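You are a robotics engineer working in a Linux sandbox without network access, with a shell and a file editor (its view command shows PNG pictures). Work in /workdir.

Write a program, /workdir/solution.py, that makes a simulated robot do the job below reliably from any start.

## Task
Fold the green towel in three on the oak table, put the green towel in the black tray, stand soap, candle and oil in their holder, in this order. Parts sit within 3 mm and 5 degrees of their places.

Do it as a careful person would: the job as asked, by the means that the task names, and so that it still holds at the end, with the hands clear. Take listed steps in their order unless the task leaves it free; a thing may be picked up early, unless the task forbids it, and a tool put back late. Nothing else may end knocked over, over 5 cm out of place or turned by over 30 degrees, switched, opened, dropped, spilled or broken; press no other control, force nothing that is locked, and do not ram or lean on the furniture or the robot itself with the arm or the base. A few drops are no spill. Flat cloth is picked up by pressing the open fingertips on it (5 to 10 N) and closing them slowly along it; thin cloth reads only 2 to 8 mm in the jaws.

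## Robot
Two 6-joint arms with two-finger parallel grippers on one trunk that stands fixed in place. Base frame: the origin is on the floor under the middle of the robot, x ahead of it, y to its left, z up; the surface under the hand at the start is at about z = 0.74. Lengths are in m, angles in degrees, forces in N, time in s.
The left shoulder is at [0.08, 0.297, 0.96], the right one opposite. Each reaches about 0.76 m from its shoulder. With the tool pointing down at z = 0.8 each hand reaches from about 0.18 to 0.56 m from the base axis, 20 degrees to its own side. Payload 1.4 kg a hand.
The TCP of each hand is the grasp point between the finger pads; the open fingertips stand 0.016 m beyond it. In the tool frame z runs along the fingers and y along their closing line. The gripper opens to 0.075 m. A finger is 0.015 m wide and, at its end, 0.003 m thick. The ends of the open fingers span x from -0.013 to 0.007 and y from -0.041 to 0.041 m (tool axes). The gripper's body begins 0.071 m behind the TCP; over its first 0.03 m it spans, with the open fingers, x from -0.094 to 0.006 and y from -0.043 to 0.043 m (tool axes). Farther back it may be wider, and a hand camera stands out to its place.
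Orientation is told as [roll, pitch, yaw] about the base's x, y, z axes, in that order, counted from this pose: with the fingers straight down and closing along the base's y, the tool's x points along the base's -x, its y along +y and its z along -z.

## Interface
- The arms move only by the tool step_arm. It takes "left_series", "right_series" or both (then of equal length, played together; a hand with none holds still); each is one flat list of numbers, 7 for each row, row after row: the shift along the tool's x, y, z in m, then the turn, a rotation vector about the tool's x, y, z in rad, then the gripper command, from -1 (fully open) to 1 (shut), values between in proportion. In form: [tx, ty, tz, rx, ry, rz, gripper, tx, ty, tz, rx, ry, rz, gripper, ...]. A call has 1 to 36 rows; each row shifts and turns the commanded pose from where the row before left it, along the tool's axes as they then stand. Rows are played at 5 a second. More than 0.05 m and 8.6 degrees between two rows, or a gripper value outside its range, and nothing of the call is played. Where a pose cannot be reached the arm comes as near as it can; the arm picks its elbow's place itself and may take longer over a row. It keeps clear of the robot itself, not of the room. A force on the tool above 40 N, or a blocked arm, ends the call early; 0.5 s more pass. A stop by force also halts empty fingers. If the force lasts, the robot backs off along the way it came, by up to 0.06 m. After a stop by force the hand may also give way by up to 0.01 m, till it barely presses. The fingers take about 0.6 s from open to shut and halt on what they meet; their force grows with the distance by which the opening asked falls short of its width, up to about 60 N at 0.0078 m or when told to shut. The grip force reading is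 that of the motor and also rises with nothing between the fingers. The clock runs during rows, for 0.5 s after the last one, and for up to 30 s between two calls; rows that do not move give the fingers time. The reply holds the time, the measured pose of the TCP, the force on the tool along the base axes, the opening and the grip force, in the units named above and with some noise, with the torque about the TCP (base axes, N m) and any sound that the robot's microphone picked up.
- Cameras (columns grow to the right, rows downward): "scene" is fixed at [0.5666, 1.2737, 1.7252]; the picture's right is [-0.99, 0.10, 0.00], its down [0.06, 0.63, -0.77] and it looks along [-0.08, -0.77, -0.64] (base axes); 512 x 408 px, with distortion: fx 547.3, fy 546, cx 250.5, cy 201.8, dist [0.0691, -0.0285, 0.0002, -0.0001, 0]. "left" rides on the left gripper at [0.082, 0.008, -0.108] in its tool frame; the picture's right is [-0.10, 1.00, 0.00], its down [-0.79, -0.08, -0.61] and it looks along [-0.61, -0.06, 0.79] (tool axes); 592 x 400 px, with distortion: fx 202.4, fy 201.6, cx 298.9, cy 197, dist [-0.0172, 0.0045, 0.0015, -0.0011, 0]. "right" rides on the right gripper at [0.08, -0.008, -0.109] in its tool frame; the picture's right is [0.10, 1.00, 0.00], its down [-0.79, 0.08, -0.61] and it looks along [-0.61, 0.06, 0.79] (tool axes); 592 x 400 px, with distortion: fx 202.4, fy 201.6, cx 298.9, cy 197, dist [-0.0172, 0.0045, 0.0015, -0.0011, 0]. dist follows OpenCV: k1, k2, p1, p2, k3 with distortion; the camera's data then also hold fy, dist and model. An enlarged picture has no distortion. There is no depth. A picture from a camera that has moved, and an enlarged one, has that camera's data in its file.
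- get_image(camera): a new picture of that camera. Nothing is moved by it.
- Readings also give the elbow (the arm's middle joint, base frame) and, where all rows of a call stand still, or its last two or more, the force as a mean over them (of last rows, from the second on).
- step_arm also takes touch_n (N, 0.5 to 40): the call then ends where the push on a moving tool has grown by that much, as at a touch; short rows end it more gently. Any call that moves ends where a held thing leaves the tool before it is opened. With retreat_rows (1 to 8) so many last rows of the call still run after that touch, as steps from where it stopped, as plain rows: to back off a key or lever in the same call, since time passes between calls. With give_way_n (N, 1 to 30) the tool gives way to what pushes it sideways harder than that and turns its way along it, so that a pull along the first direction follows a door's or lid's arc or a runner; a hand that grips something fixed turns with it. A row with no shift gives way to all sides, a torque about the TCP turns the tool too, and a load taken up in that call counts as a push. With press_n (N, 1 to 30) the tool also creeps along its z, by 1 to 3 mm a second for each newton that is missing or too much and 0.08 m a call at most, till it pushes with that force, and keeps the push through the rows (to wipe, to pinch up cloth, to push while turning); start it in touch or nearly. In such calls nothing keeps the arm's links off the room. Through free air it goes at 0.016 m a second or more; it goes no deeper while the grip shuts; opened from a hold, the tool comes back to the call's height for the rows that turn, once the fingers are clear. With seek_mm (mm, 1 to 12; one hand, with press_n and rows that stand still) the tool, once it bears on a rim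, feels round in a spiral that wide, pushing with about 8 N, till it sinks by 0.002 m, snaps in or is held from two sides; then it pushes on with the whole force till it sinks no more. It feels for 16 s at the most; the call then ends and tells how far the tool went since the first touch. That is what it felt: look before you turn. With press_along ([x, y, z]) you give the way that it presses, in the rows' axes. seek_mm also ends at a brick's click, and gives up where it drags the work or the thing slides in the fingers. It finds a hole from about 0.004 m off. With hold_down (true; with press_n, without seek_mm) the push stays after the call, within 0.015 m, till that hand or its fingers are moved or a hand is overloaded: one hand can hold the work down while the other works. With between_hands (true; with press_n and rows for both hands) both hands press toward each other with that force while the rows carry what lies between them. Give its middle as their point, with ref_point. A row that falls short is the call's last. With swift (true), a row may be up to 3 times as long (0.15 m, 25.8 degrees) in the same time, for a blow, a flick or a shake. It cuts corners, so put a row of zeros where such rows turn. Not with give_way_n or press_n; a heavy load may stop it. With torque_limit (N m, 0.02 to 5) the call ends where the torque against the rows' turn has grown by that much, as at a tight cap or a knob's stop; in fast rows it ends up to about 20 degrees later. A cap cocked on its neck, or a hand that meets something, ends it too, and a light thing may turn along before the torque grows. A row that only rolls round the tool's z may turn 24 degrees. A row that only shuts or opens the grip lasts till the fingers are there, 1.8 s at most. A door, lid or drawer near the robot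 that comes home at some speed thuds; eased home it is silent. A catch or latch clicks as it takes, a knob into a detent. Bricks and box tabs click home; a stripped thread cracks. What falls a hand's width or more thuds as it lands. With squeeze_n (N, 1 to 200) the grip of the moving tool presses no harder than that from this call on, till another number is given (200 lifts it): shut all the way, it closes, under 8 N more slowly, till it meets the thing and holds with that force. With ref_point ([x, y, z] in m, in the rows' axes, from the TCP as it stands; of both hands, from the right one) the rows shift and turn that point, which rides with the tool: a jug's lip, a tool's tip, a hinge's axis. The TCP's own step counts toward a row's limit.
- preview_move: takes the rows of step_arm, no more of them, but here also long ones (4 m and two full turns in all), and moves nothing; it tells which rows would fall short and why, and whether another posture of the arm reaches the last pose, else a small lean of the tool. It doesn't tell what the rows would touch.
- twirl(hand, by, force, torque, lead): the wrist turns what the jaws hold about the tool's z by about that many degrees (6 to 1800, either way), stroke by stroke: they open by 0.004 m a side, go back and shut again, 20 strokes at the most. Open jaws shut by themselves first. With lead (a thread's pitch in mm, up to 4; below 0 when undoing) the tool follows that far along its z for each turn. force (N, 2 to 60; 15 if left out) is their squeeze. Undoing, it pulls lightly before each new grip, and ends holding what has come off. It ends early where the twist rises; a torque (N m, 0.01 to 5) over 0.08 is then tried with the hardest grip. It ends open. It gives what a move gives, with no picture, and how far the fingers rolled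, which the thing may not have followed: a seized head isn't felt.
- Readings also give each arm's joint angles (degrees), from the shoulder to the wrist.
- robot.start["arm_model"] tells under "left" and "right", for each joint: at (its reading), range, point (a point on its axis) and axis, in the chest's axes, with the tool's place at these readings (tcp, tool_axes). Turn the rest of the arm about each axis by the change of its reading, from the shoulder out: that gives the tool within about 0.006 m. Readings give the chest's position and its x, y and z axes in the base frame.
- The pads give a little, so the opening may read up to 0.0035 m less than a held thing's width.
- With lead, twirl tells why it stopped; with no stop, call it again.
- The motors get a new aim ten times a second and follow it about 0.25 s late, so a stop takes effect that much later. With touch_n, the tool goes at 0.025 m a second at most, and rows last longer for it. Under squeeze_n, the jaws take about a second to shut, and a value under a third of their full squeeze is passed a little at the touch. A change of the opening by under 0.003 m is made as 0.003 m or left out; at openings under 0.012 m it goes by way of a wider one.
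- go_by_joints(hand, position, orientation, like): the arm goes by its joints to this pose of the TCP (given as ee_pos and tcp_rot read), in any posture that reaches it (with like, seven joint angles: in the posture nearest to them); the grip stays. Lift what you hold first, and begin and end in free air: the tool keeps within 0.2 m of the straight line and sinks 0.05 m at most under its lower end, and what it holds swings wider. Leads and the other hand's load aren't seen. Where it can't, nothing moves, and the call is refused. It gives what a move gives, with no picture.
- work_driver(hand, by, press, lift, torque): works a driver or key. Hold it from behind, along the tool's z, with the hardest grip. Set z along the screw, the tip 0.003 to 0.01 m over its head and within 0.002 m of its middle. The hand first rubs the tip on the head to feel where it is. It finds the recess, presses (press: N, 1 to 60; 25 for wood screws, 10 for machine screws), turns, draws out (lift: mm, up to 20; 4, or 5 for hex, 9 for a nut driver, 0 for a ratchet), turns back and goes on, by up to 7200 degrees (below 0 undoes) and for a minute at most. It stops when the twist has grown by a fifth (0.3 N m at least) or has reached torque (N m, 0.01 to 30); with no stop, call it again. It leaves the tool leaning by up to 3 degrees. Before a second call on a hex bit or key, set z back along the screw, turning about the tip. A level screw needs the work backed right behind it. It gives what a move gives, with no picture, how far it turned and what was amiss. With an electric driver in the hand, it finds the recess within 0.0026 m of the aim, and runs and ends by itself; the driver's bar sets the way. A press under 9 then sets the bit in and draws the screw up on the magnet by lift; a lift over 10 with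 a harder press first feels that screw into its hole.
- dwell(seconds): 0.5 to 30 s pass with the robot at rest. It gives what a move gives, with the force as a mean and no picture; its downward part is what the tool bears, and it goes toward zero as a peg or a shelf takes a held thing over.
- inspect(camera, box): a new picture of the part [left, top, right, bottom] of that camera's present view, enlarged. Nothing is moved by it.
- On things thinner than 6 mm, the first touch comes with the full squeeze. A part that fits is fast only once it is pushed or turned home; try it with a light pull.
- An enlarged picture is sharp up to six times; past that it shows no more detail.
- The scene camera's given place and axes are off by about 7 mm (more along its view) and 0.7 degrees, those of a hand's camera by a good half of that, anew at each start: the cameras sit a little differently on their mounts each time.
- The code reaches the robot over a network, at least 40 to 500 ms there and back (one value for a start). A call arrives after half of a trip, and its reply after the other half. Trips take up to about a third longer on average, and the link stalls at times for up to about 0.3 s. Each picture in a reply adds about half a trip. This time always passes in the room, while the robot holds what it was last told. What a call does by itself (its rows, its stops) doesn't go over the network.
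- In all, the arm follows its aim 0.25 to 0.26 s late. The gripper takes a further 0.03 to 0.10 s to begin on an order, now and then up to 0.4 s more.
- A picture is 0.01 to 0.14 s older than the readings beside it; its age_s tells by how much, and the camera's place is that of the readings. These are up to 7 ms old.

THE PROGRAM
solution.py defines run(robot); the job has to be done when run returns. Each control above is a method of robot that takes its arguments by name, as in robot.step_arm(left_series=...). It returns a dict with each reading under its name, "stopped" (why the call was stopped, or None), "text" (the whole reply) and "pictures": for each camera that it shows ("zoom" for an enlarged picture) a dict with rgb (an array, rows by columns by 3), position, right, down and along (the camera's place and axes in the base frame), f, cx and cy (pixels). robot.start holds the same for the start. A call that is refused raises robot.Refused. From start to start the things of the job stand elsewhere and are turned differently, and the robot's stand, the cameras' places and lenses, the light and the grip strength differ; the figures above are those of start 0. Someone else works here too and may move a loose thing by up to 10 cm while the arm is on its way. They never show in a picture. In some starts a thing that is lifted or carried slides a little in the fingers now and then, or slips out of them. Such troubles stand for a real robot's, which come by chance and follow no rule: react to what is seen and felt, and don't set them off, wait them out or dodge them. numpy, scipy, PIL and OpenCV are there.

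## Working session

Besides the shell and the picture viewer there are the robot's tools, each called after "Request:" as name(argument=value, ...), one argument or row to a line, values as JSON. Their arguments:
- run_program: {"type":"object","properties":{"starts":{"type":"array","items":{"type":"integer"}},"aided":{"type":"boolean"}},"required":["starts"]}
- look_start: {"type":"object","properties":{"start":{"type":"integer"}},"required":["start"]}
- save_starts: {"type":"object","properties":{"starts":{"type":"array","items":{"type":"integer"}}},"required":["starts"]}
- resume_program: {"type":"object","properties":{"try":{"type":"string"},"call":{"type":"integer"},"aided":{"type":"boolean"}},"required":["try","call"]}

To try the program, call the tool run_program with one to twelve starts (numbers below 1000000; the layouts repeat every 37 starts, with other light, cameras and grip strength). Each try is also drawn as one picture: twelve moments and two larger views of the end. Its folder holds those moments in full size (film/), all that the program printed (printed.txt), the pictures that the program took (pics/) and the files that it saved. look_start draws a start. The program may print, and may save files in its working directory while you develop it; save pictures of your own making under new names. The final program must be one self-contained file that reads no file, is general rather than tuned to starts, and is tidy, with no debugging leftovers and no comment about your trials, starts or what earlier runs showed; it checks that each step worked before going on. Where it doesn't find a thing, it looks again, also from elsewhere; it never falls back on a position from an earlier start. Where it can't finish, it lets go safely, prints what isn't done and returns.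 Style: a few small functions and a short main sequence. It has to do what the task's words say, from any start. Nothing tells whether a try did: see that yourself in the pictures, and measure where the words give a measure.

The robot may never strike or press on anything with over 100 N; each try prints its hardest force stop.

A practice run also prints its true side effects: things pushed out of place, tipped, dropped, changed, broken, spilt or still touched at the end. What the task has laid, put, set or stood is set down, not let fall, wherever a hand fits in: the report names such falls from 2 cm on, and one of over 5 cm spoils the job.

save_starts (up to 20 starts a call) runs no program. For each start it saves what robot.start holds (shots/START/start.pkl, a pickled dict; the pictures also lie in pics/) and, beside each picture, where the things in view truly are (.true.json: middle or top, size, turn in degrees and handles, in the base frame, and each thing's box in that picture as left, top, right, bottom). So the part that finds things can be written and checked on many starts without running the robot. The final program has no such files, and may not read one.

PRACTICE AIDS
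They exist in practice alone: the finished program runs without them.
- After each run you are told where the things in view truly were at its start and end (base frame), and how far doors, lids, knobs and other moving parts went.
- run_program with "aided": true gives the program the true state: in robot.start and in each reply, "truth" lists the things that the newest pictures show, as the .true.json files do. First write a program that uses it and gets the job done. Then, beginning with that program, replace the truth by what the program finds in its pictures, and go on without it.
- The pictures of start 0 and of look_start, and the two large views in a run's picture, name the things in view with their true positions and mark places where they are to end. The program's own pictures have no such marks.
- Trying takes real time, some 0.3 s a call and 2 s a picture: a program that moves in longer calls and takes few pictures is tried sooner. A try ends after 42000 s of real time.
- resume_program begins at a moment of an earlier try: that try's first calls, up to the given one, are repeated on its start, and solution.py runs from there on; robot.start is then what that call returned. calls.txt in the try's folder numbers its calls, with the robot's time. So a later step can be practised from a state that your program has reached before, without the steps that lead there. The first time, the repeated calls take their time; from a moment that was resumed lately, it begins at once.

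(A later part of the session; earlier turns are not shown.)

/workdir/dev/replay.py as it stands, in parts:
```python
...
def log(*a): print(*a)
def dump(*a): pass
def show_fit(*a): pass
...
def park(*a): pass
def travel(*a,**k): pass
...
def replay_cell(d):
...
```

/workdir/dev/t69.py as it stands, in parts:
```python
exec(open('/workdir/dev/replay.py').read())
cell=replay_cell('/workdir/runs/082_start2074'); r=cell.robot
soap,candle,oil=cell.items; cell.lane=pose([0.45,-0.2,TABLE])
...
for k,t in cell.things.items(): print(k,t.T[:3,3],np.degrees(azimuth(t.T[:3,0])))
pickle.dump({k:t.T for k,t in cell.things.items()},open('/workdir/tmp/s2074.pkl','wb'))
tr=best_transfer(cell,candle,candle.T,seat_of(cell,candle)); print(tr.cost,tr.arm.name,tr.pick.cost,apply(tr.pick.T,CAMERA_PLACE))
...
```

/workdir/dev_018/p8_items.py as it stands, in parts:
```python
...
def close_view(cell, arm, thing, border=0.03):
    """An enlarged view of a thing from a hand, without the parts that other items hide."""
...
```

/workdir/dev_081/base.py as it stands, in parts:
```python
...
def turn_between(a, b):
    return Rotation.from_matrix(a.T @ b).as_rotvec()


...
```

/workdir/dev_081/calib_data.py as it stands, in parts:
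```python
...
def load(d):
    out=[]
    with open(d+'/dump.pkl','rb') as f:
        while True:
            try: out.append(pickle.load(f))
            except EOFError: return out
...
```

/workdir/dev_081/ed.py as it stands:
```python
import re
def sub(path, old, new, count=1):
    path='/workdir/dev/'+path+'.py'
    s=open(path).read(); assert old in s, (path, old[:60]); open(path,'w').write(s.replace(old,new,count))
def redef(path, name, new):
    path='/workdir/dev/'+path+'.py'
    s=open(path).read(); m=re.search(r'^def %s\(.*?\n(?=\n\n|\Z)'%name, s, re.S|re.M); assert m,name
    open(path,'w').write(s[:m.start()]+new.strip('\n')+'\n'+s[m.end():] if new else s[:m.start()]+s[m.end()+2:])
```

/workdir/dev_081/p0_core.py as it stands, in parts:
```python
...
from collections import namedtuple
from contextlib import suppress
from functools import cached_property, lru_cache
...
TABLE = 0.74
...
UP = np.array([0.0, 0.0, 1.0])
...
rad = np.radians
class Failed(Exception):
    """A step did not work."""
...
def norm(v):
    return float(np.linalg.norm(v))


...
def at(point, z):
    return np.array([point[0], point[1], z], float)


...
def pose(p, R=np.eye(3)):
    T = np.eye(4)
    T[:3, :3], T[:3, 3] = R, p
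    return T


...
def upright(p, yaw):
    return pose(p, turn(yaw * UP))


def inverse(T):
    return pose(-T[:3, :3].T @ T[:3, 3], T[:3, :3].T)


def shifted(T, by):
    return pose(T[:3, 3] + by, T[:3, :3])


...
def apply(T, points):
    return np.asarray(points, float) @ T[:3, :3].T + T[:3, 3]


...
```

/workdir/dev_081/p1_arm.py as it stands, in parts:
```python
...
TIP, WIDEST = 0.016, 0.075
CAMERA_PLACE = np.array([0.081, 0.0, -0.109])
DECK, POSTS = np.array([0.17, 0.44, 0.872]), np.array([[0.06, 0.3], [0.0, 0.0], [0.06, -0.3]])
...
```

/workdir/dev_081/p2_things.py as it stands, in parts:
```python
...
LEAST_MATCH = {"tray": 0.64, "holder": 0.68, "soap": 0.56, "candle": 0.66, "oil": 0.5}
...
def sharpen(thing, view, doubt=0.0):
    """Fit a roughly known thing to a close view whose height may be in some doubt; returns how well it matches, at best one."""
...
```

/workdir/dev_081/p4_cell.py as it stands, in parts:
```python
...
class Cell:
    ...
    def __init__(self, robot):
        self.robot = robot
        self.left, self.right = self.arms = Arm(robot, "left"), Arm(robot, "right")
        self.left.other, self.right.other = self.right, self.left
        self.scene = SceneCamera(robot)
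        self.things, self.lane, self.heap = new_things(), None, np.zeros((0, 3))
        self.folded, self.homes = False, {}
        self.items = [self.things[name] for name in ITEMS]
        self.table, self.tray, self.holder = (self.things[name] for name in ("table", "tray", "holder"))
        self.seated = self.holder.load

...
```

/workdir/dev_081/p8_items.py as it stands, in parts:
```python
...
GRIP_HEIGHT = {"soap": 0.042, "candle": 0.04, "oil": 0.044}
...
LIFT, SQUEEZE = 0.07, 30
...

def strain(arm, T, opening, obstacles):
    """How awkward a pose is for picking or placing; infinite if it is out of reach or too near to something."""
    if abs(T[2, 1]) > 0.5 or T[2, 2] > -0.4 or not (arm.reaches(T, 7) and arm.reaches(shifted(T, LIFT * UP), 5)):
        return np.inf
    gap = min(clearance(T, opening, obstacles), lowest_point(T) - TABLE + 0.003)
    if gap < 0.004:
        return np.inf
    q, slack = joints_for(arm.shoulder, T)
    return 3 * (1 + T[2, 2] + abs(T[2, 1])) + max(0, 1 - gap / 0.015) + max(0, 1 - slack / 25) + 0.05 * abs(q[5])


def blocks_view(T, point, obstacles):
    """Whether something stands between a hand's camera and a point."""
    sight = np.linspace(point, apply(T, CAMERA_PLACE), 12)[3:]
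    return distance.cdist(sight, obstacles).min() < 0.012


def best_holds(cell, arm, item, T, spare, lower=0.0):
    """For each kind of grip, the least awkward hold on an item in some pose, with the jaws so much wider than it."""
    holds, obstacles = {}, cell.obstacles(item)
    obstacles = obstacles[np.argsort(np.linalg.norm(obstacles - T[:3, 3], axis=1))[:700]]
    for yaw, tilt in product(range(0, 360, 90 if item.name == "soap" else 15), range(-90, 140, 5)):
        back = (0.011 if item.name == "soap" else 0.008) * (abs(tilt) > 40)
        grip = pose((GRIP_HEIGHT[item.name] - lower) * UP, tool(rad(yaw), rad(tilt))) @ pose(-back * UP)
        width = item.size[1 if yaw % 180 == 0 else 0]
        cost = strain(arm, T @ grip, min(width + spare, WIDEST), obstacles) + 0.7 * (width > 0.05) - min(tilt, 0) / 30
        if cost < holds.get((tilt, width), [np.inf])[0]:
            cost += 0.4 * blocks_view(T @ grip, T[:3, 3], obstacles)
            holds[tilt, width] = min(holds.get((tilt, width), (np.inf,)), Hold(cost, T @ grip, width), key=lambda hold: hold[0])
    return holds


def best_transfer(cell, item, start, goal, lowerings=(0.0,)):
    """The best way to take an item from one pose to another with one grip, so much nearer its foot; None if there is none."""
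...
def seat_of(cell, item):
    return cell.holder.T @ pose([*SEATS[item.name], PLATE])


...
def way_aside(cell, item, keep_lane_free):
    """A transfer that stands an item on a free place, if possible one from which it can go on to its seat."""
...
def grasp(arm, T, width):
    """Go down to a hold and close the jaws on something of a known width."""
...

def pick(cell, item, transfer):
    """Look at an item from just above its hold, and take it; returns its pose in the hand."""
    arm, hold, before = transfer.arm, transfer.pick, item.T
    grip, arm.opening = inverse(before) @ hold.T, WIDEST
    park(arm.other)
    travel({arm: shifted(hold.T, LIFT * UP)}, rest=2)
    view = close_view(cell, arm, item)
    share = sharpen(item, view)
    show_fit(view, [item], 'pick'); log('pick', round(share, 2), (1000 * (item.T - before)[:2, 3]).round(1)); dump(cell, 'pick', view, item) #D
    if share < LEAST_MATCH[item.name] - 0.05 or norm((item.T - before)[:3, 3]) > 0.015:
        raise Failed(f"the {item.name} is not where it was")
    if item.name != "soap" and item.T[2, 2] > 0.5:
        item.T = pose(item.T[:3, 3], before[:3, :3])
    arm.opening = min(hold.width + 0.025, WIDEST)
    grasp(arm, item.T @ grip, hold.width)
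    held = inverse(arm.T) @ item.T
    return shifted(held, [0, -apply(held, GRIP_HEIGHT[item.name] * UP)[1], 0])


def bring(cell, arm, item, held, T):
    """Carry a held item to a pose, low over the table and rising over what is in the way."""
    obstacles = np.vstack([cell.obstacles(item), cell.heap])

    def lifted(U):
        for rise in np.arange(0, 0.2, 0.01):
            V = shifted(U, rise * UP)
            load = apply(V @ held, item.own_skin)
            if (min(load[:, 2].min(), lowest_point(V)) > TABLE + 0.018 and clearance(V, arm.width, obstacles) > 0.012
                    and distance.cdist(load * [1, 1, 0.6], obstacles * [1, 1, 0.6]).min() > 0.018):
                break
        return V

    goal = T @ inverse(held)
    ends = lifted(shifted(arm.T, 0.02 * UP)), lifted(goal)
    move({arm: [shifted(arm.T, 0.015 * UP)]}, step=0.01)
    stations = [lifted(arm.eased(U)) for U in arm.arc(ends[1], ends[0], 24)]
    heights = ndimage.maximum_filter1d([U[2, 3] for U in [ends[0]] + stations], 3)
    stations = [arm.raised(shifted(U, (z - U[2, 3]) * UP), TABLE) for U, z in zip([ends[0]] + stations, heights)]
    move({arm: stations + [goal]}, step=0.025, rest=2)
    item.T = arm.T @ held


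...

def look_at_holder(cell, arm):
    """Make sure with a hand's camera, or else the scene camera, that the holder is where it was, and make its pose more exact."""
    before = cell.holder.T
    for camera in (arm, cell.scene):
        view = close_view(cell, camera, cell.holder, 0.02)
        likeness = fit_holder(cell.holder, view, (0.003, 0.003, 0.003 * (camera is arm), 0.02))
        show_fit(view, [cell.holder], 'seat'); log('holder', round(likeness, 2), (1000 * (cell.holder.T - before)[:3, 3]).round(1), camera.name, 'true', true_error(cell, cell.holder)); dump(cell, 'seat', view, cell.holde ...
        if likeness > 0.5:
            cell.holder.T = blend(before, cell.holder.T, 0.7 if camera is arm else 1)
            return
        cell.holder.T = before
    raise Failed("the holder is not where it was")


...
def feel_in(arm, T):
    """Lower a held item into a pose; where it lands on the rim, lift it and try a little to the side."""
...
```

```bash
cd /workdir/dev && python - <<'EOF'
from ed import *
sub('p0_core','from contextlib import suppress','from contextlib import contextmanager, suppress')
sub('p4_cell','self.folded, self.homes = False, {}','self.folded, self.homes, self.bad_holds = False, {}, []')
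sub('p8_items','''def strain(arm, T, opening, obstacles):''','''def looks_past_deck(T):
    """Whether a hand's camera sees the table under the fingers past the edge of the robot's deck."""
    sight = np.linspace(at(T[:3, 3], TABLE), apply(T, CAMERA_PLACE), 24)
    return (np.abs(sight) > DECK).any(1).all()


def strain(arm, T, opening, obstacles):''')
sub('p8_items','    if gap < 0.004:\n','    if gap < 0.004 or not looks_past_deck(shifted(T, LIFT * UP)):\n')
sub('p8_items','''def best_holds(''','''@contextmanager
def trying(cell, hold):
    """Remember a hold if something goes wrong with it, so that the next try takes another."""
    cell.bad_holds.append(hold.T)
    yield
    cell.bad_holds.pop()


def failures_at(cell, T):
    return sum(norm((U - T)[:3, 3]) < 0.015 and norm(turn_between(U, T)) < rad(17) for U in cell.bad_holds)


def best_holds(''')
sub('p8_items','cost += 0.4 * blocks_view(T @ grip, T[:3, 3], obstacles)','cost += 0.4 * blocks_view(T @ grip, T[:3, 3], obstacles) + failures_at(cell, T @ grip)')
s=open('p8_items.py').read()
print(s[s.index('def pick('):s.index('def bring(')])
redef('p8_items','pick','''
def look_at_item(cell, arm, item):
    """Make sure with a hand's camera that an item is where it was, and make its pose more exact."""
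    before, view = item.T, close_view(cell, arm, item)
    share = sharpen(item, view)
    show_fit(view, [item], 'pick'); log('pick', round(share, 2), (1000 * (item.T - before)[:2, 3]).round(1)); dump(cell, 'pick', view, item) #D
    if share < LEAST_MATCH[item.name] - 0.05 or norm((item.T - before)[:3, 3]) > 0.015:
        raise Failed(f"the {item.name} is not where it was")
    if item.name != "soap" and item.T[2, 2] > 0.5:
        item.T = pose(item.T[:3, 3], before[:3, :3])


def pick(cell, item, transfer):
    """Look at an item from just above its hold, and take it; returns its pose in the hand."""
    arm, hold = transfer.arm, transfer.pick
    grip, arm.opening = inverse(item.T) @ hold.T, WIDEST
    park(arm.other)
    with trying(cell, hold):
        travel({arm: shifted(hold.T, LIFT * UP)}, rest=2)
        look_at_item(cell, arm, item)
        arm.opening = min(hold.width + 0.025, WIDEST)
        grasp(arm, item.T @ grip, hold.width)
    held = inverse(arm.T) @ item.T
    return shifted(held, [0, -apply(held, GRIP_HEIGHT[item.name] * UP)[1], 0])
''')
sub('p8_items','''        look_at_holder(cell, arm)
        feel_in(arm, cell.holder.T @ place @ inverse(held))
''','''        with trying(cell, transfer.place):
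            look_at_holder(cell, arm)
            feel_in(arm, cell.holder.T @ place @ inverse(held))
''')
EOF
cd ..; cat > dev/t70.py <<'EOF'
exec(open('/workdir/dev/replay.py').read())
cell=replay_cell('/workdir/runs/082_start2074'); cell.lane=pose([0.45,-0.2,TABLE])
th=pickle.load(open('/workdir/tmp/s2074.pkl','rb'))
def tilt(T): return round(np.degrees(np.arctan2(-T[2,0],-T[2,2])))
for name,yaw in (('candle',0),('oil',0),('soap',0),('soap',45),('soap',90)):
  for y in (0.075,0.3):
    out=[]
    for x in (0.185,0.2,0.22,0.25):
        for k,T in th.items(): cell.things[k].T=T
        it=cell.things[name]; it.T=upright([x,y,TABLE],rad(yaw))
        tr=best_transfer(cell,it,it.T,seat_of(cell,it)); how='direct'
        if not tr and any(best_holds(cell,a,it,it.T,0.025) for a in cell.arms): tr=way_aside(cell,it,False); how='aside'
        out.append((x,tr and (how,tr.arm.name[0],tilt(tr.pick.T),round(float(tr.cost),1))))
    print(name,yaw,y,out)
EOF
python dev/t70.py; grep -n "" runs/082_start2074/calls.txt | sed -n '500,530p' | tr '\n' ';'
```

```text
def pick(cell, item, transfer):
    """Look at an item from just above its hold, and take it; returns its pose in the hand."""
    arm, hold, before = transfer.arm, transfer.pick, item.T
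    grip, arm.opening = inverse(before) @ hold.T, WIDEST
    park(arm.other)
    travel({arm: shifted(hold.T, LIFT * UP)}, rest=2)
    view = close_view(cell, arm, item)
    share = sharpen(item, view)
    show_fit(view, [item], 'pick'); log('pick', round(share, 2), (1000 * (item.T - before)[:2, 3]).round(1)); dump(cell, 'pick', view, item) #D
    if share < LEAST_MATCH[item.name] - 0.05 or norm((item.T - before)[:3, 3]) > 0.015:
        raise Failed(f"the {item.name} is not where it was")
    if item.name != "soap" and item.T[2, 2] > 0.5:
        item.T = pose(item.T[:3, 3], before[:3, :3])
    arm.opening = min(hold.width + 0.025, WIDEST)
    grasp(arm, item.T @ grip, hold.width)
    held = inverse(arm.T) @ item.T
    return shifted(held, [0, -apply(held, GRIP_HEIGHT[item.name] * UP)[1], 0])



candle 0 0.075 [(0.185, ('aside', 'r', -25, 2.9)), (0.2, ('direct', 'l', -15, 2.3)), (0.22, ('direct', 'l', 0, 0.6)), (0.25, ('direct', 'l', 0, 0.6))]
candle 0 0.3 [(0.185, ('direct', 'l', -25, 3.5)), (0.2, ('direct', 'l', -15, 2.5)), (0.22, ('direct', 'l', 0, 1.3)), (0.25, ('direct', 'l', 0, 0.9))]
oil 0 0.075 [(0.185, ('aside', 'r', -25, 3.9)), (0.2, ('direct', 'l', -15, 2.9)), (0.22, ('direct', 'l', 0, 1.7)), (0.25, ('direct', 'l', 0, 1.1))]
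oil 0 0.3 [(0.185, ('direct', 'l', -25, 3.2)), (0.2, ('direct', 'l', -15, 2.2)), (0.22, ('direct', 'l', 0, 1.3)), (0.25, ('direct', 'l', 0, 1.0))]
soap 0 0.075 [(0.185, None), (0.2, None), (0.22, None), (0.25, ('direct', 'l', 0, 0.9))]
soap 0 0.3 [(0.185, ('aside', 'l', -25, 3.0)), (0.2, ('aside', 'l', -15, 2.0)), (0.22, ('direct', 'l', -5, 1.8)), (0.25, ('direct', 'l', 0, 0.7))]
soap 45 0.075 [(0.185, None), (0.2, None), (0.22, ('direct', 'l', -20, 6.0)), (0.25, ('aside', 'l', -55, 9.2))]
soap 45 0.3 [(0.185, None), (0.2, None), (0.22, ('direct', 'l', -5, 2.0)), (0.25, ('direct', 'l', 0, 0.9))]
soap 90 0.075 [(0.185, ('aside', 'r', -25, 5.1)), (0.2, ('direct', 'l', -15, 4.8)), (0.22, ('direct', 'l', 0, 2.7)), (0.25, ('direct', 'l', 5, 2.6))]
soap 90 0.3 [(0.185, ('direct', 'l', -25, 5.6)), (0.2, ('direct', 'l', -15, 4.6)), (0.22, ('direct', 'l', -5, 3.2)), (0.25, ('direct', 'l', 0, 1.2))]
500:500 977.8 s step_arm;501:501 978.1 s get_image;502:502 978.4 s get_image;503:503 978.8 s inspect;504:504 984.5 s step_arm;505:505 984.8 s get_image;506:506 986.0 s inspect;507:507 991.8 s step_arm;508:508 992.0 s get_image;509:509 992.4 s inspect;510:510 994.0 s step_arm;511:511 998.4 s step_arm;512:512 998.7 s get_image;513:513 999.0 s inspect;514:514 999.4 s get_image;515:515 999.7 s inspect;516:516 1005.2 s step_arm;517:517 1005.5 s get_image;518:518 1005.8 s get_image;519:519 1006.2 s inspect;520:520 1013.4 s step_arm;521:521 1013.8 s get_image;522:522 1014.2 s inspect;523:523 1014.6 s get_image;524:524 1015.0 s inspect;525:525 1019.2 s step_arm;526:526 1019.5 s get_image;527:527 1019.8 s get_image;528:528 1020.2 s inspect;529:529 1026.0 s step_arm;530:530 1026.2 s get_image;
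```

```bash
cd /workdir; ls; ls dev | head -150; diff -r dev dev_081 -x '*.pyc' -x __pycache__ | head -300
```

```text
__pycache__
dev
dev_018
dev_020
dev_023
dev_024
dev_030
dev_033
dev_035
dev_037
dev_040
dev_044
dev_050
dev_056
dev_060
dev_061
dev_064
dev_072
dev_076
dev_081
pics
runs
shots
solution.py
solution_061.py
solution_064.py
solution_072.py
solution_076.py
solution_079.py
solution_081.py
start0
tmp
base.py
build.sh
calib_data.py
calib_fit.py
dbg.py
e1.py
ed.py
ends.py
exp.py
final.sh
grid.py
hangs.py
lay.py
lg.sh
msheet.py
off.py
p0_core.py
p1_arm.py
p2_things.py
p3_calib.py
p4_cell.py
p5_towel.py
p6_lane.py
p7_fold.py
p8_items.py
p9_main.py
pics.py
replay.py
rows.py
sel.py
sheet.py
show.py
stats.py
stats2.py
t1.py
t10.py
t11.py
t12.py
t13.py
t14.py
t15.py
t16.py
t17.py
t18.py
t19.py
t2.py
t20.py
t21.py
t22.py
t23.py
t24.py
t25.py
t26.py
t27.py
t28.py
t29.py
t3.py
t30.py
t31.py
t32.py
t33.py
t34.py
t4.py
t40.py
t41.py
t42.py
t43.py
t44.py
t45.py
t46.py
t47.py
t48.py
t49.py
t5.py
t50.py
t51.py
t52.py
t53.py
t54.py
t55.py
t56.py
t57.py
t58.py
t59.py
t6.py
t60.py
t61.py
t62.py
t63.py
t64.py
t65.py
t66.py
t67.py
t68.py
t69.py
t7.py
t70.py
t8.py
t9.py
undef.py
x1.py
x10.py
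x11.py
x12.py
x13.py
x14.py
x15.py
x16.py
x17.py
x18.py
x19.py
x2.py
x20.py
x21.py
x22.py
x23.py
x24.py
x25.py
x26.py
x27.py
x28.py
x3.py
x4.py
x5.py
x6.py
x7.py
x8.py
x9.py
diff -r -x '*.pyc' -x __pycache__ dev/p0_core.py dev_081/p0_core.py
3c3
< from contextlib import contextmanager, suppress
---
> from contextlib import suppress
diff -r -x '*.pyc' -x __pycache__ dev/p4_cell.py dev_081/p4_cell.py
18c18
<         self.folded, self.homes, self.bad_holds = False, {}, []
---
>         self.folded, self.homes = False, {}
diff -r -x '*.pyc' -x __pycache__ dev/p8_items.py dev_081/p8_items.py
12,17d11
< def looks_past_deck(T):
<     """Whether a hand's camera sees the table under the fingers past the edge of the robot's deck."""
<     sight = np.linspace(at(T[:3, 3], TABLE), apply(T, CAMERA_PLACE), 24)
<     return (np.abs(sight) > DECK).any(1).all()
< 
< 
23c17
<     if gap < 0.004 or not looks_past_deck(shifted(T, LIFT * UP)):
---
>     if gap < 0.004:
35,46d28
< @contextmanager
< def trying(cell, hold):
<     """Remember a hold if something goes wrong with it, so that the next try takes another."""
<     cell.bad_holds.append(hold.T)
<     yield
<     cell.bad_holds.pop()
< 
< 
< def failures_at(cell, T):
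<     return sum(norm((U - T)[:3, 3]) < 0.015 and norm(turn_between(U, T)) < rad(17) for U in cell.bad_holds)
< 
< 
57c39
<             cost += 0.4 * blocks_view(T @ grip, T[:3, 3], obstacles) + failures_at(cell, T @ grip)
---
>             cost += 0.4 * blocks_view(T @ grip, T[:3, 3], obstacles)
126,128c108,114
< def look_at_item(cell, arm, item):
<     """Make sure with a hand's camera that an item is where it was, and make its pose more exact."""
<     before, view = item.T, close_view(cell, arm, item)
---
> def pick(cell, item, transfer):
>     """Look at an item from just above its hold, and take it; returns its pose in the hand."""
>     arm, hold, before = transfer.arm, transfer.pick, item.T
>     grip, arm.opening = inverse(before) @ hold.T, WIDEST
>     park(arm.other)
>     travel({arm: shifted(hold.T, LIFT * UP)}, rest=2)
>     view = close_view(cell, arm, item)
135,146c121,122
< 
< 
< def pick(cell, item, transfer):
<     """Look at an item from just above its hold, and take it; returns its pose in the hand."""
<     arm, hold = transfer.arm, transfer.pick
<     grip, arm.opening = inverse(item.T) @ hold.T, WIDEST
<     park(arm.other)
<     with trying(cell, hold):
<         travel({arm: shifted(hold.T, LIFT * UP)}, rest=2)
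<         look_at_item(cell, arm, item)
<         arm.opening = min(hold.width + 0.025, WIDEST)
<         grasp(arm, item.T @ grip, hold.width)
---
>     arm.opening = min(hold.width + 0.025, WIDEST)
>     grasp(arm, item.T @ grip, hold.width)
290,292c266,267
<         with trying(cell, transfer.place):
<             look_at_holder(cell, arm)
<             feel_in(arm, cell.holder.T @ place @ inverse(held))
---
>         look_at_holder(cell, arm)
>         feel_in(arm, cell.holder.T @ place @ inverse(held))
diff -r -x '*.pyc' -x __pycache__ dev/replay.py dev_081/replay.py
21d20
<     for a in cell.arms: a.read=a.parked()
Only in dev: t69.py
Only in dev: t70.py
```

```bash
cd /workdir; cat dev/final.sh dev/build.sh dev/x27.py dev/t70.py; wc -l solution.py dev/p*
```

```text
#!/bin/bash
cd /workdir; cat dev/p[0-9]_*.py | grep -v ' #D$' > solution.py; python -m py_compile solution.py
python /workdir/dev/undef.py; python -m pyflakes solution.py 2>/dev/null; wc solution.py
#!/bin/bash
cd /workdir; cat dev/p[0-9]_*.py dev/dbg.py dev/$1.py > solution.py; python -m py_compile solution.py
python /workdir/dev/undef.py
def experiment(robot):
    now = robot.start; robot.start = pickle.load(open('/workdir/shots/2052/start.pkl', 'rb')); cell = Cell(robot); cell.extra = {}
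    e, _ = pickle.load(open('/workdir/runs/076_start2052/replay_cal.pkl', 'rb'))
    for c, x in zip((cell.left, cell.right, cell.scene), e): c.errors = x
    for k, T in pickle.load(open('/workdir/tmp/s2052.pkl', 'rb')).items(): cell.things[k].T = T
    cell.items[2].T = upright([0.399, 0.259, TABLE], 0); cell.lane = pose([0.45, -0.2, TABLE])
    for it in cell.items[:2]: cell.seated[it] = pose([*SEATS[it.name], PLATE])
    cell.left.wall = cell.right.wall = cell.table.T @ pose([TABLE_SIZE[0] / 2, 0, 0])
    for a in cell.arms: a.take(now)
    persist(cell, lambda cell, n: do_item(cell, n + 1), 4)
    park(*cell.arms); cell.scene.look()
exec(open('/workdir/dev/replay.py').read())
cell=replay_cell('/workdir/runs/082_start2074'); cell.lane=pose([0.45,-0.2,TABLE])
th=pickle.load(open('/workdir/tmp/s2074.pkl','rb'))
def tilt(T): return round(np.degrees(np.arctan2(-T[2,0],-T[2,2])))
for name,yaw in (('candle',0),('oil',0),('soap',0),('soap',45),('soap',90)):
  for y in (0.075,0.3):
    out=[]
    for x in (0.185,0.2,0.22,0.25):
        for k,T in th.items(): cell.things[k].T=T
        it=cell.things[name]; it.T=upright([x,y,TABLE],rad(yaw))
        tr=best_transfer(cell,it,it.T,seat_of(cell,it)); how='direct'
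        if not tr and any(best_holds(cell,a,it,it.T,0.025) for a in cell.arms): tr=way_aside(cell,it,False); how='aside'
        out.append((x,tr and (how,tr.arm.name[0],tilt(tr.pick.T),round(float(tr.cost),1))))
    print(name,yaw,y,out)
  2349 solution.py
   275 dev/p0_core.py
   292 dev/p1_arm.py
   261 dev/p2_things.py
   130 dev/p3_calib.py
   178 dev/p4_cell.py
   472 dev/p5_towel.py
    38 dev/p6_lane.py
   316 dev/p7_fold.py
   382 dev/p8_items.py
    87 dev/p9_main.py
    11 dev/pics.py
  4791 total
```

```bash
cd /workdir; cat dev/p8_items.py dev/p9_main.py
```

```text
# ---------------------------------------------------------------- handling the items

GRIP_HEIGHT = {"soap": 0.042, "candle": 0.04, "oil": 0.044}
RING_WIDTH = {"candle": 0.053, "oil": 0.04}
LIFT, SQUEEZE = 0.07, 30
Hold = namedtuple("Hold", "cost T width")
Transfer = namedtuple("Transfer", "cost arm pick place")


def looks_past_deck(T):
    """Whether a hand's camera sees the table under the fingers past the edge of the robot's deck."""
    sight = np.linspace(at(T[:3, 3], TABLE), apply(T, CAMERA_PLACE), 24)
    return (np.abs(sight) > DECK).any(1).all()


def strain(arm, T, opening, obstacles):
    """How awkward a pose is for picking or placing; infinite if it is out of reach or too near to something."""
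    if abs(T[2, 1]) > 0.5 or T[2, 2] > -0.4 or not (arm.reaches(T, 7) and arm.reaches(shifted(T, LIFT * UP), 5)):
        return np.inf
    gap = min(clearance(T, opening, obstacles), lowest_point(T) - TABLE + 0.003)
    if gap < 0.004 or not looks_past_deck(shifted(T, LIFT * UP)):
        return np.inf
    q, slack = joints_for(arm.shoulder, T)
    return 3 * (1 + T[2, 2] + abs(T[2, 1])) + max(0, 1 - gap / 0.015) + max(0, 1 - slack / 25) + 0.05 * abs(q[5])


def blocks_view(T, point, obstacles):
    """Whether something stands between a hand's camera and a point."""
    sight = np.linspace(point, apply(T, CAMERA_PLACE), 12)[3:]
    return distance.cdist(sight, obstacles).min() < 0.012


@contextmanager
def trying(cell, hold):
    """Remember a hold if something goes wrong with it, so that the next try takes another."""
    cell.bad_holds.append(hold.T)
    yield
    cell.bad_holds.pop()


def failures_at(cell, T):
    return sum(norm((U - T)[:3, 3]) < 0.015 and norm(turn_between(U, T)) < rad(17) for U in cell.bad_holds)


def best_holds(cell, arm, item, T, spare, lower=0.0):
    """For each kind of grip, the least awkward hold on an item in some pose, with the jaws so much wider than it."""
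    holds, obstacles = {}, cell.obstacles(item)
    obstacles = obstacles[np.argsort(np.linalg.norm(obstacles - T[:3, 3], axis=1))[:700]]
    for yaw, tilt in product(range(0, 360, 90 if item.name == "soap" else 15), range(-90, 140, 5)):
        back = (0.011 if item.name == "soap" else 0.008) * (abs(tilt) > 40)
        grip = pose((GRIP_HEIGHT[item.name] - lower) * UP, tool(rad(yaw), rad(tilt))) @ pose(-back * UP)
        width = item.size[1 if yaw % 180 == 0 else 0]
        cost = strain(arm, T @ grip, min(width + spare, WIDEST), obstacles) + 0.7 * (width > 0.05) - min(tilt, 0) / 30
        if cost < holds.get((tilt, width), [np.inf])[0]:
            cost += 0.4 * blocks_view(T @ grip, T[:3, 3], obstacles) + failures_at(cell, T @ grip)
            holds[tilt, width] = min(holds.get((tilt, width), (np.inf,)), Hold(cost, T @ grip, width), key=lambda hold: hold[0])
    return holds


def best_transfer(cell, item, start, goal, lowerings=(0.0,)):
    """The best way to take an item from one pose to another with one grip, so much nearer its foot; None if there is none."""
    choices = []
    for arm, lower in product(cell.arms, lowerings):
        if max(norm(T[:3, 3] - arm.shoulder) for T in (start, goal)) < 0.8:
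            picks = best_holds(cell, arm, item, start, 0.025, lower)
            places = picks and best_holds(cell, arm, item, goal, 0.012, lower)
            choices += [Transfer(picks[kind].cost + 1.5 * places[kind].cost + 10 * lower, arm, picks[kind], places[kind])
                        for kind in picks if kind in places]
    return min(choices, key=lambda transfer: transfer.cost, default=None)


def seat_of(cell, item):
    return cell.holder.T @ pose([*SEATS[item.name], PLATE])


def free_places(cell, item, keep_lane_free):
    """Places on the table with room for an item, the handiest first."""
    places = plan_grid(pose([0.4, 0.2, TABLE]), 0.6, 0.03).reshape(-1, 3)
    room = np.minimum(distance.cdist(places[:, :2], np.vstack([cell.obstacles(item), cell.heap])[:, :2]).min(1),
                      -outside(cell.table.T, TABLE_SIZE, places))
    depth = keep_lane_free * np.maximum(intrusion(cell, cell.lane, places) + 0.003, 0)
    good = (room > (item.size[0] / 2 + 0.02 if stands(item) else 0.07)) & (outside(cell.tray.T, TRAY_SIZE, places) > 0) & (depth < 0.05)
    reach = np.min([np.linalg.norm((places - arm.shoulder)[:, :2], axis=1) for arm in cell.arms], axis=0)
    cost = np.linalg.norm(places - item.middle, axis=1) + 2 * np.abs(reach - 0.4) - 5 * np.minimum(room, 0.085) + 40 * depth
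    return [places[i] for i in np.argsort(cost) if good[i] and 0.2 < reach[i] < 0.6][:25]


def way_aside(cell, item, keep_lane_free):
    """A transfer that stands an item on a free place, if possible one from which it can go on to its seat."""
    transfers = []
    for place, yaw in product(free_places(cell, item, keep_lane_free), rad(range(0, 180 if item.name == "soap" else 1, 45))):
        T = upright(place, cell.left.bearing(place) + yaw)
        transfer = best_transfer(cell, item, item.T, T)
        if transfer and best_transfer(cell, item, T, seat_of(cell, item)):
            return transfer
        transfers += [transfer] if transfer else []
        if keep_lane_free and len(transfers) > 11:
            break
    return transfers[0] if transfers else None


def way_round(cell, item):
    """A transfer that lays a fallen item down so that it can be stood up from there."""
    for place, arm, side in product(free_places(cell, item, False), cell.arms, (-1, 1)):
        yaw = arm.bearing(place) + side * np.pi / 2
        if best_transfer(cell, item, lying(item, place, yaw), upright(place, yaw + np.pi / 2)):
            transfer = best_transfer(cell, item, item.T, lying(item, place, yaw), (0.0, 0.01, 0.02, 0.028))
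            if transfer:
                return transfer
    return None


def grasp(arm, T, width):
    """Go down to a hold and close the jaws on something of a known width."""
    move({arm: [shifted(T, rise * UP) for rise in (0.035, 0.005)]}, step=0.02)
    settle(arm, T, 0.0015)
    if norm((arm.T - T)[:3, 3]) > 0.007:
        raise Failed("the hand does not get down to its hold")
    play({arm: [(arm.read, 0)] * 3}, squeeze_n=SQUEEZE)
    if abs(arm.width - width) > 0.006:
        raise Failed("the fingers close on something else or on nothing")


def look_at_item(cell, arm, item):
    """Make sure with a hand's camera that an item is where it was, and make its pose more exact."""
    before, view = item.T, close_view(cell, arm, item)
    share = sharpen(item, view)
    show_fit(view, [item], 'pick'); log('pick', round(share, 2), (1000 * (item.T - before)[:2, 3]).round(1)); dump(cell, 'pick', view, item) #D
    if share < LEAST_MATCH[item.name] - 0.05 or norm((item.T - before)[:3, 3]) > 0.015:
        raise Failed(f"the {item.name} is not where it was")
    if item.name != "soap" and item.T[2, 2] > 0.5:
        item.T = pose(item.T[:3, 3], before[:3, :3])


def pick(cell, item, transfer):
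    """Look at an item from just above its hold, and take it; returns its pose in the hand."""
    arm, hold = transfer.arm, transfer.pick
    grip, arm.opening = inverse(item.T) @ hold.T, WIDEST
    park(arm.other)
    with trying(cell, hold):
        travel({arm: shifted(hold.T, LIFT * UP)}, rest=2)
        look_at_item(cell, arm, item)
        arm.opening = min(hold.width + 0.025, WIDEST)
        grasp(arm, item.T @ grip, hold.width)
    held = inverse(arm.T) @ item.T
    return shifted(held, [0, -apply(held, GRIP_HEIGHT[item.name] * UP)[1], 0])


def bring(cell, arm, item, held, T):
    """Carry a held item to a pose, low over the table and rising over what is in the way."""
    obstacles = np.vstack([cell.obstacles(item), cell.heap])

    def lifted(U):
        for rise in np.arange(0, 0.2, 0.01):
            V = shifted(U, rise * UP)
            load = apply(V @ held, item.own_skin)
            if (min(load[:, 2].min(), lowest_point(V)) > TABLE + 0.018 and clearance(V, arm.width, obstacles) > 0.012
                    and distance.cdist(load * [1, 1, 0.6], obstacles * [1, 1, 0.6]).min() > 0.018):
                break
        return V

    goal = T @ inverse(held)
    ends = lifted(shifted(arm.T, 0.02 * UP)), lifted(goal)
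    move({arm: [shifted(arm.T, 0.015 * UP)]}, step=0.01)
    stations = [lifted(arm.eased(U)) for U in arm.arc(ends[1], ends[0], 24)]
    heights = ndimage.maximum_filter1d([U[2, 3] for U in [ends[0]] + stations], 3)
    stations = [arm.raised(shifted(U, (z - U[2, 3]) * UP), TABLE) for U, z in zip([ends[0]] + stations, heights)]
    move({arm: stations + [goal]}, step=0.025, rest=2)
    item.T = arm.T @ held


def has_slid(cell, item, before, after):
    """Whether the edges of a held item have shifted between two views from the hand that holds it."""
    shown = ~(after.hidden | hidden_by_items(cell, item, after, 0.008))
    where = after.cover(item.points, 2) & shown
    old, new = (shown * np.minimum(np.linalg.norm(np.gradient(np.log(cv2.merge(view.smooth) + 0.05), axis=(0, 1)), axis=(0, 3)), 0.12)
                for view in (before, after))
    likeness, shift = max((np.corrcoef(old[where], np.roll(new, rows, 0)[where])[0, 1], rows) for rows in range(-12, 13))
    log('load', round(likeness, 2), shift); shot(np.hstack([img8(v.rgb * (0.5 + 0.5 * shown[..., None]))[100:320, 220:380] for v in (before, after)]), 'held') #D
    return likeness < 0.3 or abs(shift) > 2


def look_at_holder(cell, arm):
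    """Make sure with a hand's camera, or else the scene camera, that the holder is where it was, and make its pose more exact."""
    before = cell.holder.T
    for camera in (arm, cell.scene):
        view = close_view(cell, camera, cell.holder, 0.02)
        likeness = fit_holder(cell.holder, view, (0.003, 0.003, 0.003 * (camera is arm), 0.02))
        show_fit(view, [cell.holder], 'seat'); log('holder', round(likeness, 2), (1000 * (cell.holder.T - before)[:3, 3]).round(1), camera.name, 'true', true_error(cell, cell.holder)); dump(cell, 'seat', view, cell.holder) #D
        if likeness > 0.5:
            cell.holder.T = blend(before, cell.holder.T, 0.7 if camera is arm else 1)
            return
        cell.holder.T = before
    raise Failed("the holder is not where it was")


def likeliest_offset(misses):
    """Where the seat most likely is, given the offsets at which an item has landed on its rim."""
    spots = plan_grid(pose(0), 0.008, 0.0005).reshape(-1, 3)
    chance = np.exp(-(spots ** 2).sum(1) / 0.004 ** 2)
    for miss in misses:
        chance *= 1 - 0.9 * np.exp(-((spots - at(miss, 0)) ** 2).sum(1) / 0.0016 ** 2)
    return spots[np.argmax(chance)]


def bear_down(arm, force):
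    """Lower a held item with a light push till it sinks no more."""
    for rows in (16, 7, 8, 8, 8, 8):
        height = arm.T[2, 3]
        if press([arm], force, [0] * rows) or height - arm.T[2, 3] < 0.002:
            return


def tap(arm, T):
    """Press a held item down toward a pose, with a wiggle if it catches halfway; returns where it ends, from that pose."""
    bear_down(arm, 4)
    if 0.003 < (arm.T - T)[2, 3] < 0.007:
        press([arm], 6, [0] * 12, wiggle=0.002)
        log('wiggled') #D
    return (arm.T - T)[:3, 3]


def feel_in(arm, T):
    """Lower a held item into a pose; where it lands on the rim, lift it and try a little to the side."""
    aim, drift, ends = np.zeros(3), np.zeros(3), []
    for _ in range(20):
        settle(arm, shifted(T, at(aim - drift, 0.019)), 0.0007)
        above = (arm.T - T)[:3, 3]
        ends.append(tap(arm, T))
        log('tap', (1000 * above).round(1), (1000 * ends[-1]).round(1)) #D
        floor = max(0.0035, max(end[2] for end in ends) - 0.0085)
        if ends[-1][2] < floor:
            return
        aim = next((end for end in ends[-3:] if end[2] < floor), likeliest_offset(ends))
        drift += (ends[-1] - above - drift) / min(len(ends) + 0.3, 3)
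        move({arm: [shifted(arm.T, 0.016 * UP)]}, step=0.01)
    raise Failed("the item does not go into its seat")


def release(arm):
    set_jaws([arm], min(arm.width + 0.012, WIDEST), 3, squeeze_n=200)
    move({arm: [shifted(arm.T, 0.02 * UP), arm.raised(shifted(arm.T, LIFT * UP), TABLE)]}, step=0.02)


def set_on_table(cell, arm, item, held, T):
    bring(cell, arm, item, held, shifted(T, 0.02 * UP))
    bear_down(arm, 3)
    item.T = pose(at(apply(arm.T, held[:3, 3]), T[2, 3]), T[:3, :3])
    release(arm)


def set_aside(cell, item, keep_lane_free):
    transfer = way_aside(cell, item, keep_lane_free) or not stands(item) and way_round(cell, item)
    if not transfer:
        raise Failed(f"the {item.name} is out of reach")
    goal = transfer.place.T @ inverse(transfer.pick.T) @ item.T
    log('ASIDE', item.name, transfer.arm.name, item.T[:2, 3], goal[:2, 3], 'tilt', round(np.degrees(np.arccos(-transfer.place.T[2, 2])))) #D
    set_on_table(cell, transfer.arm, item, pick(cell, item, transfer), goal)


def is_seen(cell, camera, item):
    view = close_view(cell, camera, item)
    show_fit(view, [item], 'placed'); log('SEATED', camera.name, round(top_shows(item, view), 2), true_in_holder(cell, item)); dump(cell, 'placed', view, item) #D
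    return top_shows(item, view) > 0.6


def prepare_transfer(cell, item):
    """Set an item down elsewhere, if need be, till one grip takes it to its seat; returns that transfer."""
    for _ in range(4):
        transfer = stands(item) and best_transfer(cell, item, item.T, seat_of(cell, item))
        if transfer:
            return transfer
        set_aside(cell, item, False)
    raise Failed(f"the {item.name} cannot be brought to its seat")


def stand_in_holder(cell, item):
    transfer = prepare_transfer(cell, item)
    arm, origin = transfer.arm, item.T
    log('PLAN', item.name, arm.name, 'tilt', round(np.degrees(np.arccos(-transfer.place.T[2, 2]))), transfer.place.width, round(transfer.cost, 2)) #D
    place = inverse(cell.holder.T) @ transfer.place.T @ inverse(transfer.pick.T) @ item.T
    held, first_view = pick(cell, item, transfer), arm.look()
    try:
        bring(cell, arm, item, held, shifted(cell.holder.T @ place, 0.04 * UP))
        if has_slid(cell, item, first_view, arm.look()):
            held = held @ pose(-0.012 * UP)
            raise Failed(f"the {item.name} has slid in the fingers")
        with trying(cell, transfer.place):
            look_at_holder(cell, arm)
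            feel_in(arm, cell.holder.T @ place @ inverse(held))
    except Exception:
        if abs(arm.width - transfer.pick.width) < 0.006:
            set_on_table(cell, arm, item, held, origin)
        raise
    release(arm)
    item.T = cell.holder.T @ place
    seen = is_seen(cell, arm, item)
    park(arm)
    if not (seen or is_seen(cell, cell.scene, item)):
        raise Failed(f"the {item.name} does not stand in its seat")
    cell.seated[item] = place


def seating_strain(cell, T):
    """How awkward the worst seat is to fill, with the holder in some pose."""
    poses, costs = {thing: thing.T for thing in cell.things.values()}, []
    cell.holder.T = T
    for item in cell.items:
        item.T = seat_of(cell, item)
        costs.append(min([hold.cost for arm in cell.arms for hold in best_holds(cell, arm, item, item.T, 0.012).values()] + [9]))
    for thing in poses:
        thing.T = poses[thing]
    return norm(np.square(costs)) ** 0.5


def make_room(cell, points):
    """Set aside the items that stand near some points."""
    cell.heap = points[points[:, 2] < TABLE + 0.1]
    try:
        for item in cell.items:
            if distance.cdist(item.skin, points).min() < 0.015:
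                set_aside(cell, item, False)
    finally:
        cell.heap = points[:0]


def handy_pose(cell, arm):
    """Where the holder is best filled: where it stood, unless its seats are at the very end of the reach there."""
    home = cell.homes.get(cell.holder, cell.holder.T)
    log('STRAIN', round(seating_strain(cell, home), 2)) #D
    if seating_strain(cell, home) < 2.8:
        return home
    poses = (shifted(home, -way * heading(arm.bearing(home[:3, 3]))) @ upright(0, yaw) for way in (0.04, 0.13) for yaw in rad((0, 20, -20)))
    return min(poses, key=lambda T: seating_strain(cell, T) + 30 * norm((T - home)[:3, 3]))


def draw_holder_near(cell):
    """Take the holder by a ring and slide it to where it is best filled, if it does not stand there."""
    holder, arm = cell.holder, nearest_arm(cell, cell.holder.middle)
    name = min(RING_WIDTH, key=lambda name: norm(apply(holder.T, [*SEATS[name], 0]) - arm.shoulder))
    T, goal = arm.leaning(apply(holder.T, [*SEATS[name], PLATE + 0.008]), slack=10), handy_pose(cell, arm)
    if T is None or norm((goal - holder.T)[:3, 3]) < 0.02:
        return
    cell.homes.setdefault(holder, holder.T)
    grip = inverse(holder.T) @ T
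    make_room(cell, np.vstack([apply(goal, holder.own_skin), apply(goal @ grip, ENVELOPE), apply(T, ENVELOPE)]))
    arm.opening = RING_WIDTH[name] + 0.012
    travel({arm: shifted(T, 0.05 * UP)}, rest=2)
    look_at_holder(cell, arm)
    grasp(arm, holder.T @ grip, RING_WIDTH[name])
    handshot(arm, 'ring') #D
    move({arm: [pose(at(goal[:3, 3], holder.T[2, 3]), goal[:3, :3]) @ grip]}, step=0.008, rest=2)
    release(arm)
    survey(cell, [holder])
    log('DRAWN', (goal - cell.homes[holder])[:2, 3], (holder.T - goal)[:2, 3], np.degrees(turn_between(goal, holder.T))[2], round(seating_strain(cell, holder.T), 2)) #D
    if norm((goal - holder.T)[:3, 3]) > 0.02:
        raise Failed("the holder has not come along")


def examine(cell, item):
    """Find an item by its colour, and see from close by whether it stands or has fallen over, and how."""
    before = item.middle
    survey(cell, [item], roughly=True)
    arm, views = nearest_arm(cell, item.middle), [close_view(cell, cell.scene, item, 0.06)]
    spot_item(item, look_down(arm, item.middle, 0.2), cell.table)
    views.insert(0, close_view(cell, arm, item, 0.06))
    if fit_fallen(item, views, unit(at(item.middle - before, 0))) < 0.6:
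        raise Failed(f"the {item.name} cannot be made out")
    [show_fit(v, [item], 'examine') for v in views]; log('examine', item.name, item.T[:3, 2].round(2), true_error(cell, item)) #D


def find_items(cell, closely):
    """Find the holder and the items that are not in it yet; after trouble, look at those from close by."""
    loose = [item for item in cell.items if item not in cell.seated]
    for item in loose if closely else ():
        examine(cell, item)
    survey(cell, ([] if closely else loose) + [cell.holder])
    log('SURVEY', true_error(cell, cell.holder)) #D
    for item, place in cell.seated.items():
        item.T = cell.holder.T @ place


# ---------------------------------------------------------------- the job

def clear_lane(cell, failures):
    """Choose where to fold, and set the items that stand there aside."""
    if failures:
        find_items(cell, True)
    plan = find_towel(cell)
    cell.lane, cell.heap = choose_lane(cell), plan.grid[::6, ::6][plan.mask[::6, ::6]] + 0.04 * UP
    log('LANE', cell.lane[:2, 3], round(np.degrees(azimuth(cell.lane[:3, 0])))) #D
    for item in sorted(cell.items, key=lambda item: -item.middle[1]):
        if intrusion(cell, cell.lane, item.middle) > 0:
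            set_aside(cell, item, True)
    cell.heap = cell.heap[:0]
    save_state(cell, 'clear') #D


def do_towel(cell, failures):
    """Fold the towel, unless it still lies folded from the last try, and put it in the tray."""
    try:
        plan = find_towel(cell) if cell.folded else None
        cell.folded = cell.folded and is_folded(plan) and outside(cell.tray.T, TRAY_SIZE, plan.outline).min() > 0
        T = plan.box[0] if cell.folded else fold_towel(cell, failures)
        cell.folded = True
        cell.extra['pack'] = T; save_state(cell, 'pack') #D
        draw_tray_out(cell)
        lay_in_tray(cell, lift_folded(cell, T))
        if not lies_in_tray(cell):
            raise Failed("the towel does not lie folded in the tray")
    except Exception:
        log('TROUBLE', sys.exc_info()[1]); corners(cell, 'fail', [0.45, 0, 0.8], 0.5) #D
        put_down(cell)
        raise


def do_item(cell, failures):
    """Stand the next of the items in the holder."""
    find_items(cell, failures)
    if not cell.seated:
        draw_holder_near(cell)
    stand_in_holder(cell, cell.items[len(cell.seated)])


def put_back(cell, failures):
    """Push the tray and the holder back to where they stood, if they have been slid far from there."""
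    def is_away(thing):
        park(*cell.arms)
        if thing is cell.tray:
            tray_has_moved(cell)
        else:
            survey(cell, [thing])
        log('AWAY', thing.name, (thing.T - cell.homes[thing])[:2, 3], np.degrees(turn_between(thing.T, cell.homes[thing]))[2], true_error(cell, thing)) #D
        return norm((thing.T - cell.homes[thing])[:2, 3]) > 0.044 or norm(turn_between(thing.T, cell.homes[thing])) > rad(27)

    for thing in filter(is_away, cell.homes):
        shove(cell, thing, cell.homes[thing])
        if is_away(thing):
            raise Failed(f"the {thing.name} is not back in its place")


def persist(cell, step, tries):
    """Try a step till it works, opening the hands after each failure; returns whether it has worked."""
    for failures in range(tries):
        try:
            step(cell, failures)
            return True
        except Exception as trouble:
            print("Trouble:", trouble)
            log('FAILED', trouble, [x.name for x in traceback.extract_tb(trouble.__traceback__)][1:]) #D
            set_jaws(cell.arms, WIDEST, squeeze_n=200)
            save_state(cell, 'fail') #D
    return False


def run(robot):
    cell = Cell(robot)
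    steps = [(get_bearings, 5, "find the things"), (clear_lane, 10, "make room for the towel"),
             (do_towel, 12, "fold the towel in three and put it in the tray"),
             *((do_item, 12, f"stand the {name} in the holder") for name in ITEMS)]
    while steps and persist(cell, *steps[0][:2]):
        steps.pop(0)
    if not persist(cell, put_back, 7):
        print("Not done: put back what was slid aside")
    persist(cell, lambda cell, failures: park(*cell.arms), 2)
    for _, _, words in steps:
        print("Not done:", words)
```

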